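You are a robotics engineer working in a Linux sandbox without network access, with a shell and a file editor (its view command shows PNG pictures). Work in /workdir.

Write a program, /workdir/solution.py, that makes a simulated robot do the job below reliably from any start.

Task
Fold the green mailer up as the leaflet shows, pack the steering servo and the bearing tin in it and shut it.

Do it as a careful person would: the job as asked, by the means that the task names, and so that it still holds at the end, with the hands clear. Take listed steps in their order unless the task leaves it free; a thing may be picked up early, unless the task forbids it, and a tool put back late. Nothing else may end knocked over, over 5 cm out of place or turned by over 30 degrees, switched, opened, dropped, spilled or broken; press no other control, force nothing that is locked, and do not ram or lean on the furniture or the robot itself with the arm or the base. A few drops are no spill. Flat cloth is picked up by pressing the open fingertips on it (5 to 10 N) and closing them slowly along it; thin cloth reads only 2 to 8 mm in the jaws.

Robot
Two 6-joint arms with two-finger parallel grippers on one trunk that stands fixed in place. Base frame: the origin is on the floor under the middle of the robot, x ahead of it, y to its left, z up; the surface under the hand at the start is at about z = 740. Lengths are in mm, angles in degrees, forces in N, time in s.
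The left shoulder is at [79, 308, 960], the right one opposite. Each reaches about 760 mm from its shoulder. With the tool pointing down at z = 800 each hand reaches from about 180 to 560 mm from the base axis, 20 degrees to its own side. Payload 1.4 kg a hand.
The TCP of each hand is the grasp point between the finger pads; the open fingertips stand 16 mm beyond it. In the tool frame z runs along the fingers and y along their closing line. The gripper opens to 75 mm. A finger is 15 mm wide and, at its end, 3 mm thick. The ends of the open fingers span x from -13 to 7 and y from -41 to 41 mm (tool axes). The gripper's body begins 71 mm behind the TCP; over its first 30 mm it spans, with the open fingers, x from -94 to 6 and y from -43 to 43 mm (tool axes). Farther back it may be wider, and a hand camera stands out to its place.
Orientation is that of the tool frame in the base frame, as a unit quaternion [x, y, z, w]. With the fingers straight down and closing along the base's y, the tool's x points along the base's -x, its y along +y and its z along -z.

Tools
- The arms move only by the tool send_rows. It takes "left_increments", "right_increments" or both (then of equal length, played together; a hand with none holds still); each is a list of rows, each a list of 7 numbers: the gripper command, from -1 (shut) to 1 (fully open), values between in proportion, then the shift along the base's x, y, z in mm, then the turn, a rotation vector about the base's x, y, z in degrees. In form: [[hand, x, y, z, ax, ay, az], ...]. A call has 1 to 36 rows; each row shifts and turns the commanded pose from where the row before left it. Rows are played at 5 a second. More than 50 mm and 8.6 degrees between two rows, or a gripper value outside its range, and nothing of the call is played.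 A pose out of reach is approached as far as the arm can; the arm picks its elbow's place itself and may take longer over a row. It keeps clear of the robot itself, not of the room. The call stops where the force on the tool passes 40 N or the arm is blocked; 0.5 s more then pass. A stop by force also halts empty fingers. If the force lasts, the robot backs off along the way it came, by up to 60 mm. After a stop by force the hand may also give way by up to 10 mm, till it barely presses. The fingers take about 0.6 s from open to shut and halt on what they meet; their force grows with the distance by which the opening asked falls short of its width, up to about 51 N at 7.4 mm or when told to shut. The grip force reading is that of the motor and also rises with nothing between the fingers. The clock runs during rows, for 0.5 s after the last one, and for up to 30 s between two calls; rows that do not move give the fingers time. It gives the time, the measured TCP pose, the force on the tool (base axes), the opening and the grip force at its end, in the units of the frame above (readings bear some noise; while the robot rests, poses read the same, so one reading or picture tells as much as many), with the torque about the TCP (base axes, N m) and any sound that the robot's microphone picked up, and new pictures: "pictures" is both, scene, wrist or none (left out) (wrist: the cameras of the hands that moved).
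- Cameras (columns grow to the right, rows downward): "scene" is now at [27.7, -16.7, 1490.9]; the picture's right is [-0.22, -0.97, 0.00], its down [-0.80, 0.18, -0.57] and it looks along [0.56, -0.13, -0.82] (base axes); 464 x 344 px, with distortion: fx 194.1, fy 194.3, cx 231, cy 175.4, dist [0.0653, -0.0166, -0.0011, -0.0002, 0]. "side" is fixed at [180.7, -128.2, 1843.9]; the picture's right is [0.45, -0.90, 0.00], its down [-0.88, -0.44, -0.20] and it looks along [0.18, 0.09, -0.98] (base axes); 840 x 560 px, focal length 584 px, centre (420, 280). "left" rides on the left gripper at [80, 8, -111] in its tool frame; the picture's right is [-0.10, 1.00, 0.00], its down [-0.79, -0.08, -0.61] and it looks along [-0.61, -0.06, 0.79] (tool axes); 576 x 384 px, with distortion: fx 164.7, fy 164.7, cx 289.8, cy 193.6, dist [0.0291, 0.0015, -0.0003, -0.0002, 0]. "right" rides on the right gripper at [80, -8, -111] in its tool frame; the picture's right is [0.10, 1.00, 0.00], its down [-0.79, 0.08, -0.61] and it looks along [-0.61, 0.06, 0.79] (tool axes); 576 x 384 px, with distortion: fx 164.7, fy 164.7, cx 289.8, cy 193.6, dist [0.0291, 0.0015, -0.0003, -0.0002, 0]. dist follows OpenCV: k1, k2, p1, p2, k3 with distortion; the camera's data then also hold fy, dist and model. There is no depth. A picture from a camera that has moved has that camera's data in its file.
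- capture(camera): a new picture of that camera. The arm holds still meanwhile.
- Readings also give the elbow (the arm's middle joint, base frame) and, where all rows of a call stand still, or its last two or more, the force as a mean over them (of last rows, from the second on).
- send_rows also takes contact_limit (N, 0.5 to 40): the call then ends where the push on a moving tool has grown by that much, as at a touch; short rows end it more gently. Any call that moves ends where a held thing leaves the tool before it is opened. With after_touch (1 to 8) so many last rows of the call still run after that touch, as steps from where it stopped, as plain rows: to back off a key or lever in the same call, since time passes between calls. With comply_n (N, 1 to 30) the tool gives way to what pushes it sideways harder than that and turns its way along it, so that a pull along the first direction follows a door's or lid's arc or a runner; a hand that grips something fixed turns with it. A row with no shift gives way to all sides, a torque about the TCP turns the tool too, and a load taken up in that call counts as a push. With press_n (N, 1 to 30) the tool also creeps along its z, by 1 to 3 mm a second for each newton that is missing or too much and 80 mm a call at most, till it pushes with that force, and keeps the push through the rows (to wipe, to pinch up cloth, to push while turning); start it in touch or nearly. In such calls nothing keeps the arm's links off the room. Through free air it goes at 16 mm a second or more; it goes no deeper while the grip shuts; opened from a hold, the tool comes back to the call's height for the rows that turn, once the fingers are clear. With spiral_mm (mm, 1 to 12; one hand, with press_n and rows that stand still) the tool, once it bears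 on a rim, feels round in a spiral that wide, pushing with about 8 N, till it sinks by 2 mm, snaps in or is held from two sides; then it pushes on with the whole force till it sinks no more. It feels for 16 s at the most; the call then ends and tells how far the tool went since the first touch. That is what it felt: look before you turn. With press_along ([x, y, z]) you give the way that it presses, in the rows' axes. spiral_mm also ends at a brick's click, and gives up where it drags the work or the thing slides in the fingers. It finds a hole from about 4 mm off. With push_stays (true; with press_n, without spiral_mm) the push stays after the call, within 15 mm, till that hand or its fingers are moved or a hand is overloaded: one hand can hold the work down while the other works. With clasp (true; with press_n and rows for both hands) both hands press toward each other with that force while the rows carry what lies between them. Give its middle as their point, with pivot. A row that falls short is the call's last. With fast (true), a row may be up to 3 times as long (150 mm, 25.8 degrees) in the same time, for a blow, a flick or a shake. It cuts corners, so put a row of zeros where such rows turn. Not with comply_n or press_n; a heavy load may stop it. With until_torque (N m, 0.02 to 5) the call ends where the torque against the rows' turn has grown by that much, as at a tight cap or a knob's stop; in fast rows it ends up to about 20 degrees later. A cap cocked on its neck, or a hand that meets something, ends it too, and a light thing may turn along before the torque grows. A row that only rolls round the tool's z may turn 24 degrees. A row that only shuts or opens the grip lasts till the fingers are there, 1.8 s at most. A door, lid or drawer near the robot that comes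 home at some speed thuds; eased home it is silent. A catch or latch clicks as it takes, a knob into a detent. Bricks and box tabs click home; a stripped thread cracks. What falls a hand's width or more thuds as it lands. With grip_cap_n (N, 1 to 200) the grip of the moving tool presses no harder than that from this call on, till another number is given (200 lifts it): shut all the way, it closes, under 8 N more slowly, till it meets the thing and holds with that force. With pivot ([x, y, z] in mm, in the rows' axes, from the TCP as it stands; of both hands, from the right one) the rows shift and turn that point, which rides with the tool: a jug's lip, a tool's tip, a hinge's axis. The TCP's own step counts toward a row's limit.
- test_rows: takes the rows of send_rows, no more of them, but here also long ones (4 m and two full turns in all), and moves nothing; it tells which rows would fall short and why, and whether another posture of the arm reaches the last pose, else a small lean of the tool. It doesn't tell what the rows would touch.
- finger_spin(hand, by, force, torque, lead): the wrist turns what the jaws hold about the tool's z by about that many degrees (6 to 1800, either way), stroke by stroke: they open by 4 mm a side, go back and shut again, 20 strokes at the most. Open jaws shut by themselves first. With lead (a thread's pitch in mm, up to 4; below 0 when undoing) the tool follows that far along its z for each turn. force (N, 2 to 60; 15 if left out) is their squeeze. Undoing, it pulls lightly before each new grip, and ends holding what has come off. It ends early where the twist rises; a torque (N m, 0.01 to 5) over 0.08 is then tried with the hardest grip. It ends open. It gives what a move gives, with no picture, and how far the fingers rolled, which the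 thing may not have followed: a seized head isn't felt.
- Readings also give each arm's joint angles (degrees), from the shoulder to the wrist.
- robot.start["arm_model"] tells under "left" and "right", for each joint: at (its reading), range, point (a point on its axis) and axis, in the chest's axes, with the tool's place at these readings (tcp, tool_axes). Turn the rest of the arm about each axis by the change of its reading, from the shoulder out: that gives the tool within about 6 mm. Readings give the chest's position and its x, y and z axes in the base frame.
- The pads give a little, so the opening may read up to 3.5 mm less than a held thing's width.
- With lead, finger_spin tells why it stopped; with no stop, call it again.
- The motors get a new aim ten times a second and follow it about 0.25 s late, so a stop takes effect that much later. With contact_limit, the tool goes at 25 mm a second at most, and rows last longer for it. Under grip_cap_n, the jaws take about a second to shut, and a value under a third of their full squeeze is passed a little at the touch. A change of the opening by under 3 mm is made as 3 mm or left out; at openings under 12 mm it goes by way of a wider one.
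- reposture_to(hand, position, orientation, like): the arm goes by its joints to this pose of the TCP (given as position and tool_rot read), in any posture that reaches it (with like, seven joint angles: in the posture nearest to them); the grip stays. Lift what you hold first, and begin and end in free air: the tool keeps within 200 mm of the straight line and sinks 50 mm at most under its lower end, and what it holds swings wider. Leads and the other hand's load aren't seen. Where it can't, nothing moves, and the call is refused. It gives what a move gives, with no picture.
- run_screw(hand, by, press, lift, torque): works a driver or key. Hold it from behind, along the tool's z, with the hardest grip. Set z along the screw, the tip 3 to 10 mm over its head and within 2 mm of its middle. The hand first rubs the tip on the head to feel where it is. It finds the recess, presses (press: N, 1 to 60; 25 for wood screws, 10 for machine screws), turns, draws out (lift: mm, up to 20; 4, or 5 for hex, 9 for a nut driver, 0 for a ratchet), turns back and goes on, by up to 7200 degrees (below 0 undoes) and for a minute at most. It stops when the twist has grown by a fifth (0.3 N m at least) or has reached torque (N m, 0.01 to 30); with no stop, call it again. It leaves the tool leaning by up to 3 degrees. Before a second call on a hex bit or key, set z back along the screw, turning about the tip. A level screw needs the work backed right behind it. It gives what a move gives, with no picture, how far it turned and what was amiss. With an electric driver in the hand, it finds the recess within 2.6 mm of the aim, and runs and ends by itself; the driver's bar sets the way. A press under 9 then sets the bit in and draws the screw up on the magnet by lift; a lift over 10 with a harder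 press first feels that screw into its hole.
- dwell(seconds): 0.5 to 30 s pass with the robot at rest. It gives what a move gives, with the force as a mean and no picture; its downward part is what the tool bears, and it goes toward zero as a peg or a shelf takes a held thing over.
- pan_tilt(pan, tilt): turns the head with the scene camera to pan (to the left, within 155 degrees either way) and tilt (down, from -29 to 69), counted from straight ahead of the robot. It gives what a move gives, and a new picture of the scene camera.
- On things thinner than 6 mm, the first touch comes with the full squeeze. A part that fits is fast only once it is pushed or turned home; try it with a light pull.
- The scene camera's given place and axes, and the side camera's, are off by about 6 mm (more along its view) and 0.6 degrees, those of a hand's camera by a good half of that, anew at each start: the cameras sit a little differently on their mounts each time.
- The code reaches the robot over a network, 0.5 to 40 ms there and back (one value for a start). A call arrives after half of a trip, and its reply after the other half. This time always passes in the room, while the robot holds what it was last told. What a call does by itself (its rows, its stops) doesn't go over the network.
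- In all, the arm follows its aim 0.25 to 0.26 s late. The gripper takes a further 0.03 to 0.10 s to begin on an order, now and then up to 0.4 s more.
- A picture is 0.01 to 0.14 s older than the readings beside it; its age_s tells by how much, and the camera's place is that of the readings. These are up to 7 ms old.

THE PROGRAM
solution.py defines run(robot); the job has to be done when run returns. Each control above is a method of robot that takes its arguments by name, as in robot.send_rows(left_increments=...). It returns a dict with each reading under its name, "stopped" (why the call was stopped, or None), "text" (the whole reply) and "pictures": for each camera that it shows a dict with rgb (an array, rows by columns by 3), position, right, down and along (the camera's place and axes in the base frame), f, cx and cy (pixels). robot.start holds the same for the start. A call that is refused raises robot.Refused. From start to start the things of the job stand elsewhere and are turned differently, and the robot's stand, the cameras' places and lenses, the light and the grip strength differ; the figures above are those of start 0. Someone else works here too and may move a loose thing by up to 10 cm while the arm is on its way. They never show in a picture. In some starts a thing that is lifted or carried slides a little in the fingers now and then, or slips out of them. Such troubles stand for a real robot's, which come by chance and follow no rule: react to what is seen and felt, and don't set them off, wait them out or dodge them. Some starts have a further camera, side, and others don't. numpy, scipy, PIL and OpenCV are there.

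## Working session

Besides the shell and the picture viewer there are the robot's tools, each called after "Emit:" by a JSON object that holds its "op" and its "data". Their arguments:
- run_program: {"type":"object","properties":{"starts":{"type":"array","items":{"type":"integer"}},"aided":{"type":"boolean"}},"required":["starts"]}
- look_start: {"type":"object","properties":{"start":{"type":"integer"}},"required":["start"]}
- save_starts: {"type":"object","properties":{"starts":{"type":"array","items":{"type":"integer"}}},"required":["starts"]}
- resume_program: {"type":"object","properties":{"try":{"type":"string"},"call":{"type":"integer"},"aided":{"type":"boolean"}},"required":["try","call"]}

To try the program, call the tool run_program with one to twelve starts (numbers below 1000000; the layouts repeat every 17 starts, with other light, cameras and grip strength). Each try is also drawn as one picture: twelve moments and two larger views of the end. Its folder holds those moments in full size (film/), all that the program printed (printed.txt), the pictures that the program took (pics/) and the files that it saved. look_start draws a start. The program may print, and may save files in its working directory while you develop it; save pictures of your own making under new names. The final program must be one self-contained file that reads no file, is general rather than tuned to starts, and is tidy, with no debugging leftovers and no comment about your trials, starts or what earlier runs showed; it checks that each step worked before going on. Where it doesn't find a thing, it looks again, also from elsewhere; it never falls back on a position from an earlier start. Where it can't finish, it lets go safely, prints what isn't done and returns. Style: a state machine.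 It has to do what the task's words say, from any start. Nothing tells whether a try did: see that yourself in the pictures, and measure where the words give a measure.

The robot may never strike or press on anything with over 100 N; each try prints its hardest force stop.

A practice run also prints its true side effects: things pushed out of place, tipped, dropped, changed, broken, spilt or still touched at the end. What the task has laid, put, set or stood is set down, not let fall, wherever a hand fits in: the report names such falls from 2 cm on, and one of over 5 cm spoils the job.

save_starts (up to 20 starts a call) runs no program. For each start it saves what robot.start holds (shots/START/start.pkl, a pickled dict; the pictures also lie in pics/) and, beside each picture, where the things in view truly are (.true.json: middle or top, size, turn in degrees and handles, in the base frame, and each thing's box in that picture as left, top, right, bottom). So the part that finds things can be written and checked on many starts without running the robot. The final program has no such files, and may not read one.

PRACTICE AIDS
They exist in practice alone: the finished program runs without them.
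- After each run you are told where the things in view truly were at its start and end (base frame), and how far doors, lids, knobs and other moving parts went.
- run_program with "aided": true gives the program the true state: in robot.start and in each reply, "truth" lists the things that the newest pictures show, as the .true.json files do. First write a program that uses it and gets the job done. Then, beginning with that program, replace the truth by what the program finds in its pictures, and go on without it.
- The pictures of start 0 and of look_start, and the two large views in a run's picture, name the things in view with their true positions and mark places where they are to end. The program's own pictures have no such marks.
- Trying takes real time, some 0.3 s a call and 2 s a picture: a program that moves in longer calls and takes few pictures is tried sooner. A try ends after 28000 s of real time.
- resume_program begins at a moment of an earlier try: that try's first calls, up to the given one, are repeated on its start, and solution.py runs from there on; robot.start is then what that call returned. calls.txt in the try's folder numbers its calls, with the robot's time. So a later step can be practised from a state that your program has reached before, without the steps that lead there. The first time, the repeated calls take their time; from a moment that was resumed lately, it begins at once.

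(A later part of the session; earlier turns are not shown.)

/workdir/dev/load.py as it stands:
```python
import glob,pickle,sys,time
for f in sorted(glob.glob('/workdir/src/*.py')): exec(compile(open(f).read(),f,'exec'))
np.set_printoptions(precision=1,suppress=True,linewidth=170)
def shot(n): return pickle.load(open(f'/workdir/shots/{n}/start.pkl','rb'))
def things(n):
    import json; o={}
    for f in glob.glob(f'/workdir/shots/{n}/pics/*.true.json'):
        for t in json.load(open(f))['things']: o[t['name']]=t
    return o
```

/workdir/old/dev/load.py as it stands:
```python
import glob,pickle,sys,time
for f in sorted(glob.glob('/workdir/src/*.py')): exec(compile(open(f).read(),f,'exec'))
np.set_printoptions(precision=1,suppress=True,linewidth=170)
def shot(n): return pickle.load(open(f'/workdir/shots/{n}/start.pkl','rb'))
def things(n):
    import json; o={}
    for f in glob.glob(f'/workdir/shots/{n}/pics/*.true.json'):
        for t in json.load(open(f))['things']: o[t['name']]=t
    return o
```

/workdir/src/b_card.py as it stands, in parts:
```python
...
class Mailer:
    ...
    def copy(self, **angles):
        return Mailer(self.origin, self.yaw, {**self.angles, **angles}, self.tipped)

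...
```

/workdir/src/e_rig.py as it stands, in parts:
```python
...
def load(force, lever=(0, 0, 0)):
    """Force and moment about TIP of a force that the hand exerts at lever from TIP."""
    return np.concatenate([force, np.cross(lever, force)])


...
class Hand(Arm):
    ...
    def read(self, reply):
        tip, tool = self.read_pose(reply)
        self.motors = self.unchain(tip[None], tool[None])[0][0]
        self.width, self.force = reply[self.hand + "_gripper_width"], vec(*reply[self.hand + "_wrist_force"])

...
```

```bash
cd /workdir && python3 - <<'E'
import cv2,glob,numpy as np
f=sorted(glob.glob('/workdir/runs/078_start56/pics/*_left.png'))
print(len(f))
best=None
for p in f+sorted(glob.glob('/workdir/runs/078_start56/pics/*_right.png')):
    im=cv2.imread(p); g=im.min(2); s=(g>200).sum()
    if best is None or s>best[0]: best=(s,p)
print(best)
im=cv2.imread('/workdir/start0/pics/000_scene.png'); print(im.shape)
fs=sorted(glob.glob('/workdir/runs/078_start56/pics/*_scene.png'))
a=cv2.imread(fs[3])[20:150,160:310]
cv2.imwrite('/workdir/tmp/v.png',np.hstack([cv2.resize(a,(887,768),interpolation=cv2.INTER_CUBIC),cv2.resize(cv2.imread(best[1]),(1152,768),interpolation=cv2.INTER_CUBIC)]))
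E
```

```text
49
(np.int64(39500), '/workdir/runs/078_start56/pics/576_right.png')
(344, 464, 3)
```

View /workdir/tmp/v.png

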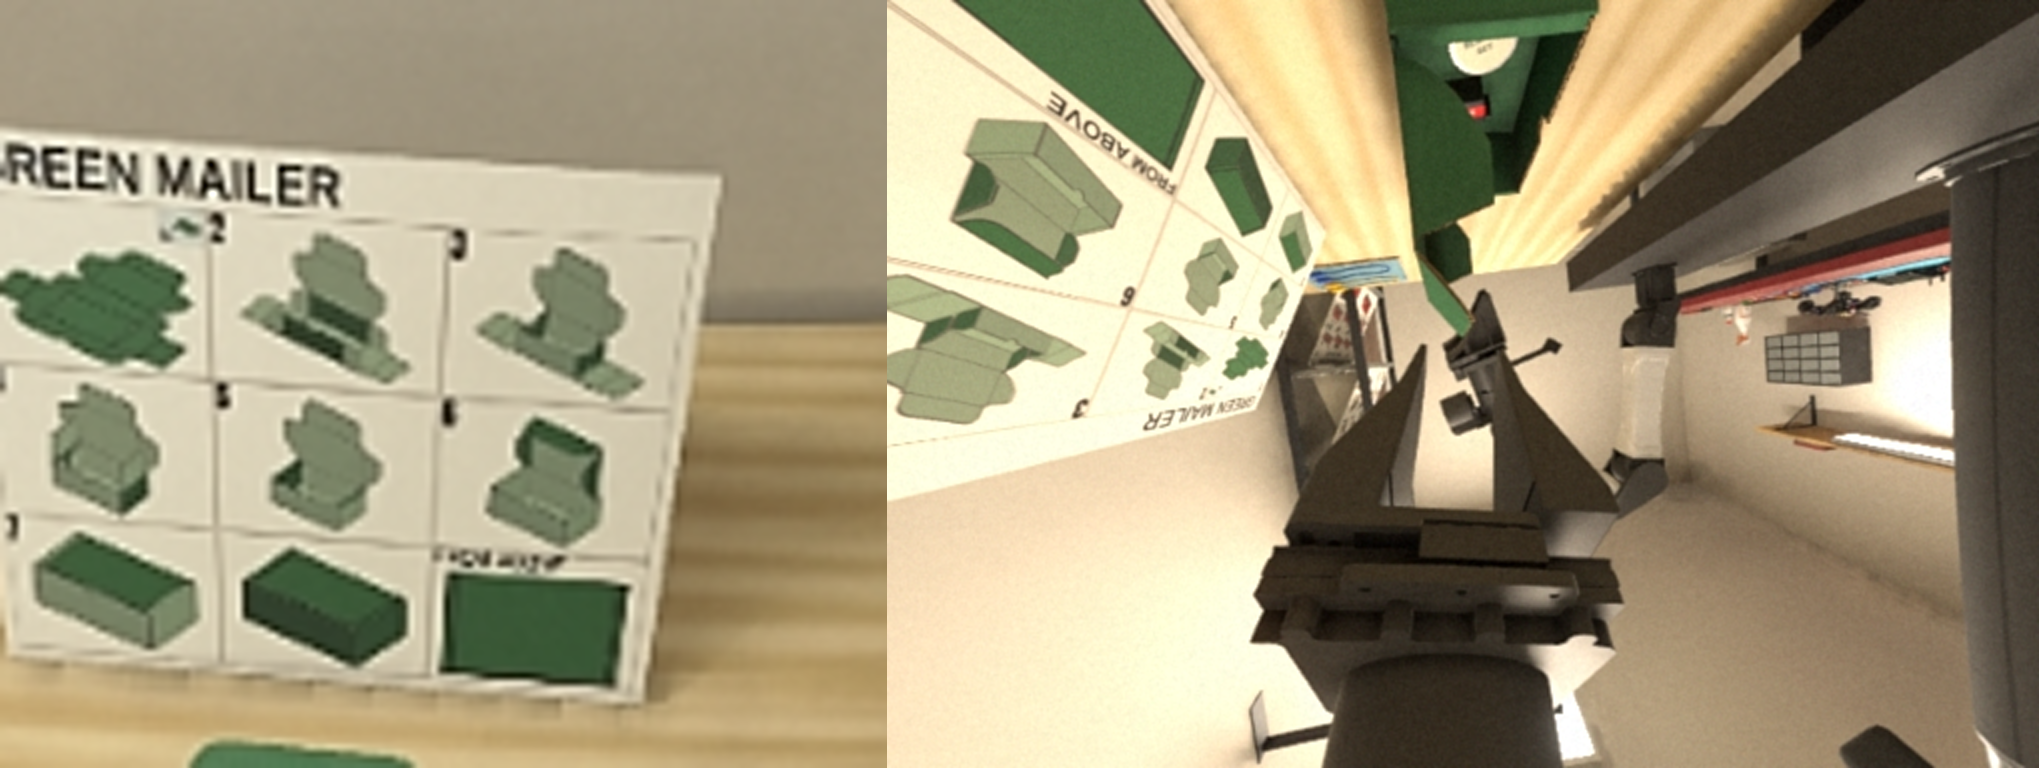

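```bash
cd /workdir && cp -r src old/src_081 && awk 'length>120 {print FILENAME":"FNR":"length":"$0}' src/*.py | sed 's/src\///' | cut -c1-200; cat dev/ed.py
```

```text
b_card.py:73:121:    """Where the mailer lies and how far each crease is folded. Tipped, it rests on its back wall instead of its base."""
c_arm.py:15:128:FINGER = np.array([(0, 2, -4, 7), (-6, 3, -16, 13), (-14, 5, -31, 15), (-36, 7, -46, 15), (-5, 7, -50, 14), (-66, 10, -62, 15)])
c_arm.py:16:135:PALM = np.array([(x, y, -85, 24) for x in (-75, -43, -11) for y in (-27, 27)] + [(-43, 0, -130, 35), (35, 0, -142, 18), (*CAMERA, 33)])
d_sight.py:129:122:    """Moves the view's camera, by about shift and tilt, till the mailer's outline fits. Gives the covariance, or None."""
d_sight.py:138:125:        jacobian = np.hstack([-gradient, -np.radians(np.cross(places - view.position, gradient)), np.ones((len(places), 1))])
d_sight.py:149:132:    moves = [np.broadcast_to(EX, places.shape), np.broadcast_to(EY, places.shape), np.radians(np.cross(EZ, places - mailer.origin))]
d_sight.py:152:122:        carried = np.array([name in lineage(other) for other in NAMES])[panels] - 1.0 * (mailer.tipped and name == "back")
d_sight.py:160:133:    spread = np.concatenate([vec(15, 15, 6), np.full(len(creases), 15.0)] + [vec(0.7, 0.7, 0.7, 0.15, 0.15, 0.15, 0.3)] * len(views))
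d_sight.py:172:137:            block[:, camera] = np.hstack([-gradient, -np.radians(np.cross(places - view.position, gradient)), np.ones((len(places), 1))])
d_sight.py:175:122:        step, information = robust_step(np.vstack(blocks), np.concatenate(all_misses), max(0.5, reach / 6), spread, drift)
e_rig.py:80:122:            rows = way.rows or int(max(norm(shift) / pace, norm(twist) / swing, abs(widen) / 25, norm(press[:3]) / 5)) + 1
e_rig.py:82:133:                steps.append((tip + share * shift, from_rotvec(share * twist) @ tool, opening + share * widen, push + share * press))
e_rig.py:89:131:                tools[tight] = [turn(np.cross(tip - self.points[0], EZ), 2) @ tool for tip, tool in zip(tips[tight], tools[tight])]
e_rig.py:104:134:        commanded = np.clip(q + leads + (SOFTNESS + FLEX) * self.torques(q, pushes), self.limits[:, 0] + 0.7, self.limits[:, 1] - 0.7)
e_rig.py:231:123:            miss = np.hstack([blank.to_world(positions) - position, to_rotvec(blank.axes @ axes @ rot.transpose(0, 2, 1))])
f_bench.py:6:125:DETOURS = [vec(x, 0, z) for x, z in ((0, 0), (0, 35), (-35, 0), (-35, 35), (0, 70), (-70, 0), (-70, 50), (0, 110), (35, 35))]
f_bench.py:84:134:            paths[hand] = self.route(hand, [Way(push=RELAXED)], hand.eased(clear, tool), hand.eased(aside, tool), [goal, Way(rows=2)])
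f_bench.py:89:121:        self.withdraw({hand: Way(vec(240, 440 * hand.side, TABLE + 210), posture(hand.side, 0, 0, 0)) for hand in hands})
f_bench.py:108:133:        guesses = [self.mailer] + [self.mailer.copy(**{name: changed[name] for name in doubtful if name in changed})] * bool(changed)
f_bench.py:112:143:            found = recognise([Mailer(m.origin, m.yaw, {**m.angles, "back": back}, not m.tipped) for back in (15, 30)], views, ["back"], fixed)
f_bench.py:170:123:        self.go(hand, Way(push=RELAXED, rows=2), Way(opening=26, rows=3), Way(tip - 40 * tool[:, 2]), grip_cap_n=FULL_GRIP)
f_bench.py:187:124:            return Way(pivot + lever, turn(-axis, follow * angle) @ tool, push=force * unit(np.cross(-axis, lever)), rows=1)
g_flat.py:59:126:        """The mailer before the robot at that yaw: on the table, with room to turn there and depth free behind its middle."""
g_flat.py:61:127:        swept = np.vstack([np.vstack(m.moved(0, 0, by).outlines()) for by in np.linspace(0, wrap(yaw - m.yaw), 10)]) - m.origin
g_flat.py:108:123:        self.go(hand, Way(first.tip, push=-EZ, rows=6), Way(rows=2), Way(push=first.push, rows=4), way(0)._replace(rows=4))
g_flat.py:122:129:        poses = [m.moved(*share * way[:2], share * by) for share in np.linspace(0, 1, int(max(abs(by) / 4, norm(way) / 12)) + 3)]
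h_fold.py:16:122:            return (heel + edge) / 2, frame(toward(np.cross(axis, edge - heel), -EZ), x * m.axes[:, 0]), (heel - edge) / 2
h_fold.py:21:146:            push = load(-(np.interp(angle, [26, 38], [22, 14]) + lift) * EZ, to_heel) + load(lift * turn(axis, angle) @ EZ + 5 * inward, -to_heel)
h_fold.py:30:144:        self.go(hand, Way(tip, tool, 58, rows=4), Way(rows=2), Way(push=load(-22 * EZ, 0.8 * to_heel) + load(5 * inward), rows=4), grip_cap_n=5)
h_fold.py:46:136:        self.go(hand, *[self.behind("front", a, "front", x, -100, tool, 0) for a in range(140, 59, -8)], Way(m.to_world([x, -110, 90])))
h_fold.py:71:138:            return self.behind("back", angle, "tuck", 10 * far, 232, self.lean(hand, np.interp(angle, [25, 70], [50, 55]), 10, 0), effort)
h_fold.py:100:128:            tool = self.lean(hand, 60, np.interp(angle, [40, 90], [8.6, -5.2]), np.interp(angle, [40, 80, 140], [-15, -8, -42]))
h_fold.py:101:121:            pushing = self.behind("back", angle, "lid", np.interp(angle, [65, 100], [-100, -50]), 172, tool, effort, gap)
h_fold.py:119:122:            name, y, leans = (wall + "_ear" + hand.mark, *((72, [-20, 5, 17]) if wall == "back" else (-72, [22, 0, -12])))
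h_fold.py:188:123:            pad = rolled.point(inner, 197 * s, -8) - normal * (6 * abs(tool[:, 0] @ normal) + max(0, -3 * across @ normal))
h_fold.py:202:133:        for angles in (np.linspace(start - 3, 90, 22), np.linspace(95, 165, 15), np.linspace(169, 200, 9), np.linspace(206, 245, 8)):
h_fold.py:216:135:            self.go(hand, astride(10, 22, 0, 10), astride(10, 12, 0, min(2 * grip, 20))._replace(rows=6), Way(rows=2), grip_cap_n=grip)
h_fold.py:225:132:        self.go(hand, Way(clear), Way(clear + 110 * self.outward(hand) + 18 * EZ, self.lean(hand, 15, 15, 0)), grip_cap_n=FULL_GRIP)
i_lid.py:42:124:        for angles in (np.linspace(start - 8, start + 40, 13), np.linspace(start + 46, 106, 11), np.linspace(111, 161, 10)):
i_lid.py:69:122:        self.go(hand, Way(first.tip - 40 * first.tool[:, 2]), Way(first.tip, rows=4), Way(opening=0, rows=2), Way(rows=3))
i_lid.py:75:124:        self.go(hand, *[way(a, 0) for a in (64, 57, 49, 42)], Way(opening=25, rows=2), Way(last.tip - 55 * last.tool[:, 2]))
i_lid.py:94:121:        self.go(hand, *[way(a, 0) for a in np.linspace(LID_BACK + 4, 16, 10)], Way(way(16, 0, 12).tip - 70 * tool[:, 2]))
i_lid.py:111:127:            tool, flap = self.beside_lid(hand, m.angles["back"] - 90 + lid + lower + angle - lag), bent.placements()["tuck"][0]
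i_lid.py:123:122:            return least_squares(lambda a: m.copy(lid=a[0], tuck=a[1]).point("tuck", x, 247.5) - spot, [lid + 5, angle]).x
i_lid.py:145:122:        return cradle(bent, "tuck", -37 * hand.side, 253, self.beside_lid(hand, 0.87 * lid - 22), gap)._replace(push=push)
i_lid.py:153:148:            push = np.interp(angle, [90, 110, TUCK_FOLD], [4.8, 5.3, 4.8]) * unit(np.interp(angle, [112, TUCK_FOLD], [0.28, 0]) * m.axes[:, 1] - EZ)
i_lid.py:177:138:            push = np.interp(lid, [3, 15, 25], [0, 1, 0]) * m.copy(lid=lid).normal("lid") - np.interp(lid, [18, 35, 55], [5.3, 3, 2]) * EZ
i_lid.py:197:153:        self.go(hand, Way(first.tip + 60 * self.outward(hand) + 50 * EZ, tool, 0), Way(first.tip, rows=4), way(start - 4, 1), way(start, 2), Way(rows=1))
j_pack.py:16:133:                self.go(hand, hand.eased(vec(x, y * hand.side, TABLE + 200), posture(hand.side, 10, 0, 30), 0), Way(rows=2), pace=40)
j_pack.py:40:123:        grasp = self.grasp_on(hand, thing, EX - np.interp(norm(apart), [200, 350], [1.5, 0]) * apart / max(norm(apart), 1))
j_pack.py:80:127:        astray += 0.3 * norm(grid - vec(405, 435 * hand.side, TABLE), axis=2) + 3 * np.maximum(0, abs(grid[..., 0] - 430) - 35)
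j_pack.py:82:122:        self.carry(Way(hand.aimed()[0] + 12 * EZ, rows=3), Way(spot + 12 * EZ, posture(hand.side, 0, 35, 0)), Way(rows=1))
j_pack.py:86:128:        return len(self.locked) == 2 and thing.place is not None and (abs(self.mailer.to_own(thing.place)[:2]) < (80, 52)).all()
j_pack.py:92:125:        beside, over, spot = m.to_world([190 * s, -45, 98]), m.to_world([x, -45, 98]), m.to_world([x, 3, CARD + GRIP_HEIGHT])
j_pack.py:95:131:        self.carry(Way(tip + rise * EZ, rows=4), Way(beside * vec(1, 1, 0) + vec(25, 0, tip[2] + rise), self.lean(hand, 0, 35, 0)))
j_pack.py:98:161:        self.carry(Way(over), Way(rows=1), Way(m.to_world([x, -10, 78]), self.lean(hand, -7 * np.sign(x * s), 35, 0)), Way(spot + 18 * EZ), Way(rows=1), pace=15)
j_pack.py:107:126:        self.carry(Way(vec(*tip[:2], TABLE + 92)), Way(vec(*grasp.tip[:2], TABLE + 92)), Way(grasp.tip + 20 * EZ, grasp.tool))
k_job.py:7:144:    TRIES = {"learn": 4, "slide": 10, "spin": 5, "crack_front": 8, "shift": 10, "seek": 8, "clear": 6, "pack": 6, "inspect": 150, "recover": 25}
k_job.py:63:140:            if thing not in self.packed and self.in_box(thing) and thing.spot(scene, self.mailer.origin, 75, 2, 0.2) and self.in_box(thing):
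k_job.py:113:126:            walls = [wall for wall in ("back", "front") if self.short_of(f"{wall}_ear{hand.mark}", 68, 55, "fold_ears", hand)]
def sub(f,a,b):
    import glob
    f=glob.glob('/workdir/src/%s*'%f)[0] if len(f)==1 else f
    s=open(f).read(); assert s.count(a)==1,(f,a,s.count(a)); open(f,'w').write(s.replace(a,b))
```

Emit:
{"op": "save_starts", "data": {"starts": [52,60,56]}}

```text
shots/52: start.pkl, pics/000_scene.true.json, pics/000_right.true.json, pics/000_left.true.json, pics/000_side.true.json
shots/60: start.pkl, pics/000_scene.true.json, pics/000_right.true.json, pics/000_left.true.json, pics/000_side.true.json
shots/56: start.pkl, pics/000_scene.true.json, pics/000_right.true.json, pics/000_left.true.json, pics/000_side.true.json
```

```bash
cd /workdir && ls runs/078_start52/pics | head -14; ls runs/078_start52/pics/*.png | wc -l; grep -c "capture\|pan_tilt" runs/078_start52/calls.txt; cat runs/078_start52/pics/$(ls runs/078_start52/pics | grep -v true | grep json | sed -n 6p) | head -c 700; echo; sed -n 1,25p dev/ob.py | cut -c1-220
```

```text
000_left.json
000_left.png
000_right.json
000_right.png
000_scene.json
000_scene.png
000_side.json
000_side.png
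002_scene.json
002_scene.png
003_scene.json
003_scene.png
005_left.json
005_left.png
142
138
{"position": [21.0, -0.1, 1482.0], "right": [-0.0011, -1.0, 0.0], "down": [-0.8837, 0.001, -0.4681], "along": [0.4681, -0.0005, -0.8837], "f": 186.3, "cx": 231.0, "cy": 175.4, "fy": 186.4, "dist": [0.0653, -0.0166, -0.0011, -0.0002, 0], "model": "radial", "age_s": 0.04}
exec(open('/workdir/dev/load.py').read())
import json
def rundir(r):
    a=str(r).split('.'); return glob.glob('/workdir/runs/%s_%s'%(a[0].zfill(3),'start'+a[1] if a[1:] else '*'))[0]
def obs(r): return pickle.load(open(rundir(r)+'/obs.pkl','rb'))
def base(r):
    L=pickle.load(open(rundir(r)+'/log.pkl','rb')); return L[0]['n']
_P={}
def picfile(r,n):
    if r not in _P:
        L=pickle.load(open(rundir(r)+'/log.pkl','rb')); ns=[l['n'] for l in L if l['name'] in('capture','pan_tilt')]
        fs=sorted(glob.glob(rundir(r)+'/pics/*.png'),key=lambda f:int(f.split('/')[-1].split('_')[0])); _P[r]=dict(zip(ns[::-1],fs[::-1]))
    return _P[r][n]
def view(r,n,O=None):
    _,_,cam,pos,axes=next(o for o in O or obs(r) if o[0]=='view' and o[1]==n)
    f=picfile(r,n); j=json.load(open(f[:-3]+'json'))
    j=j.get('camera',j) if isinstance(j.get('camera'),dict) else j
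    v=View(dict(j,rgb=cv2.imread(f)[...,::-1].copy())); v.position,v.axes=pos,axes; v.cam=cam; v.n=n; return v
def draw(v,*ms,s=1.5,ev=False):
    im=(255*(v.rgb[...,::-1]/255)**.75).astype('uint8') if not ev else cv2.cvtColor(((v.evidence+1)*127).astype('uint8'),cv2.COLOR_GRAY2BGR)
    im=cv2.resize(im,None,fx=s,fy=s,interpolation=cv2.INTER_CUBIC)
    for m,c in zip(ms,[(0,0,255),(255,0,255),(0,255,255)]):
        for o in m.outlines(): cv2.polylines(im,[np.round(((v.project(o)+.5)*s-.5)*8).astype(np.int32)],True,c,1,cv2.LINE_AA,3)
    cv2.putText(im,str(v.n),(4,16),0,.55,(0,0,255),2); return im
def sheet(ims,n=2,f='/workdir/tmp/a.png'):
```

```bash
cd /workdir && cat > dev/replay.py <<'E'
"""replay.py srcdir run.start out.pkl : runs the program in srcdir on the logged replies of a dev run and saves what it sent"""
import sys,glob,pickle,json,cv2,numpy as np,time
src,r,out=sys.argv[1:4]; a,b=r.split('.'); d='/workdir/runs/%03d_start%s'%(int(a),b)
G={'__name__':'sol'}; exec(compile(''.join(open(f).read() for f in sorted(glob.glob(src+'/*.py'))),'solution.py','exec'),G)
L=pickle.load(open(d+'/log.pkl','rb'))[1:]
fs=sorted(glob.glob(d+'/pics/*.png'),key=lambda f:int(f.split('/')[-1].split('_')[0]))[4:]
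class Diverged(BaseException): pass
class R:
    class Refused(Exception): pass
    start=pickle.load(open('/workdir/shots/%s/start.pkl'%b,'rb')); sent=[]
    def __getattr__(s,name):
        def f(**k):
            if not L: raise Diverged('end of log')
            l=L.pop(0); s.sent.append((name,k))
            if l['name']!=name or l['rows']!=len(k.get('left_increments') or k.get('right_increments') or []): raise Diverged('%d %s %s'%(l['n'],l['at'],name))
            rep={x:y for x,y in l['r'].items() if x!='truth'}
            if name in('capture','pan_tilt'):
                p=fs.pop(0); rep['pictures']={p.split('_')[-1][:-4]:dict(json.load(open(p[:-3]+'json')),rgb=cv2.imread(p)[...,::-1].copy())}
            return rep
        return f
t=time.time()
try: G['run'](R())
except Diverged as e: print('DIVERGED',e)
print(r,len(R.sent),'calls, left',len(L),'%.0f s'%(time.time()-t)); pickle.dump(R.sent,open(out,'wb'))
E
cat > dev/same.py <<'E'
import sys,pickle,numpy as np
A,B=[pickle.load(open(f,'rb')) for f in sys.argv[1:3]]; worst=0
for i,((n,k),(m,j)) in enumerate(zip(A,B)):
    assert n==m and set(k)==set(j),(i,n,m,k.keys(),j.keys())
    for key in k:
        e=np.abs(np.array(k[key])-np.array(j[key])).max() if not isinstance(k[key],str) else float(k[key]!=j[key])
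        if e>1e-3 and worst<=1e-3: print('first difference at',i+1,n,key,e)
        worst=max(worst,e)
print(len(A),len(B),'worst',worst)
E
export OMP_NUM_THREADS=1; (python3 dev/replay.py old/src_077 78.52 tmp/o52.pkl & python3 dev/replay.py old/src_077 78.60 tmp/o60.pkl; wait)
```

```text
pack: the bearing tin isn't in the jaws
pack: the bearing tin isn't in the jaws
The mailer is folded, packed and shut.
78.52 598 calls, left 0 35 s
shut: the lid doesn't come down freely
The mailer is folded, packed and shut.
78.60 657 calls, left 0 40 s
```

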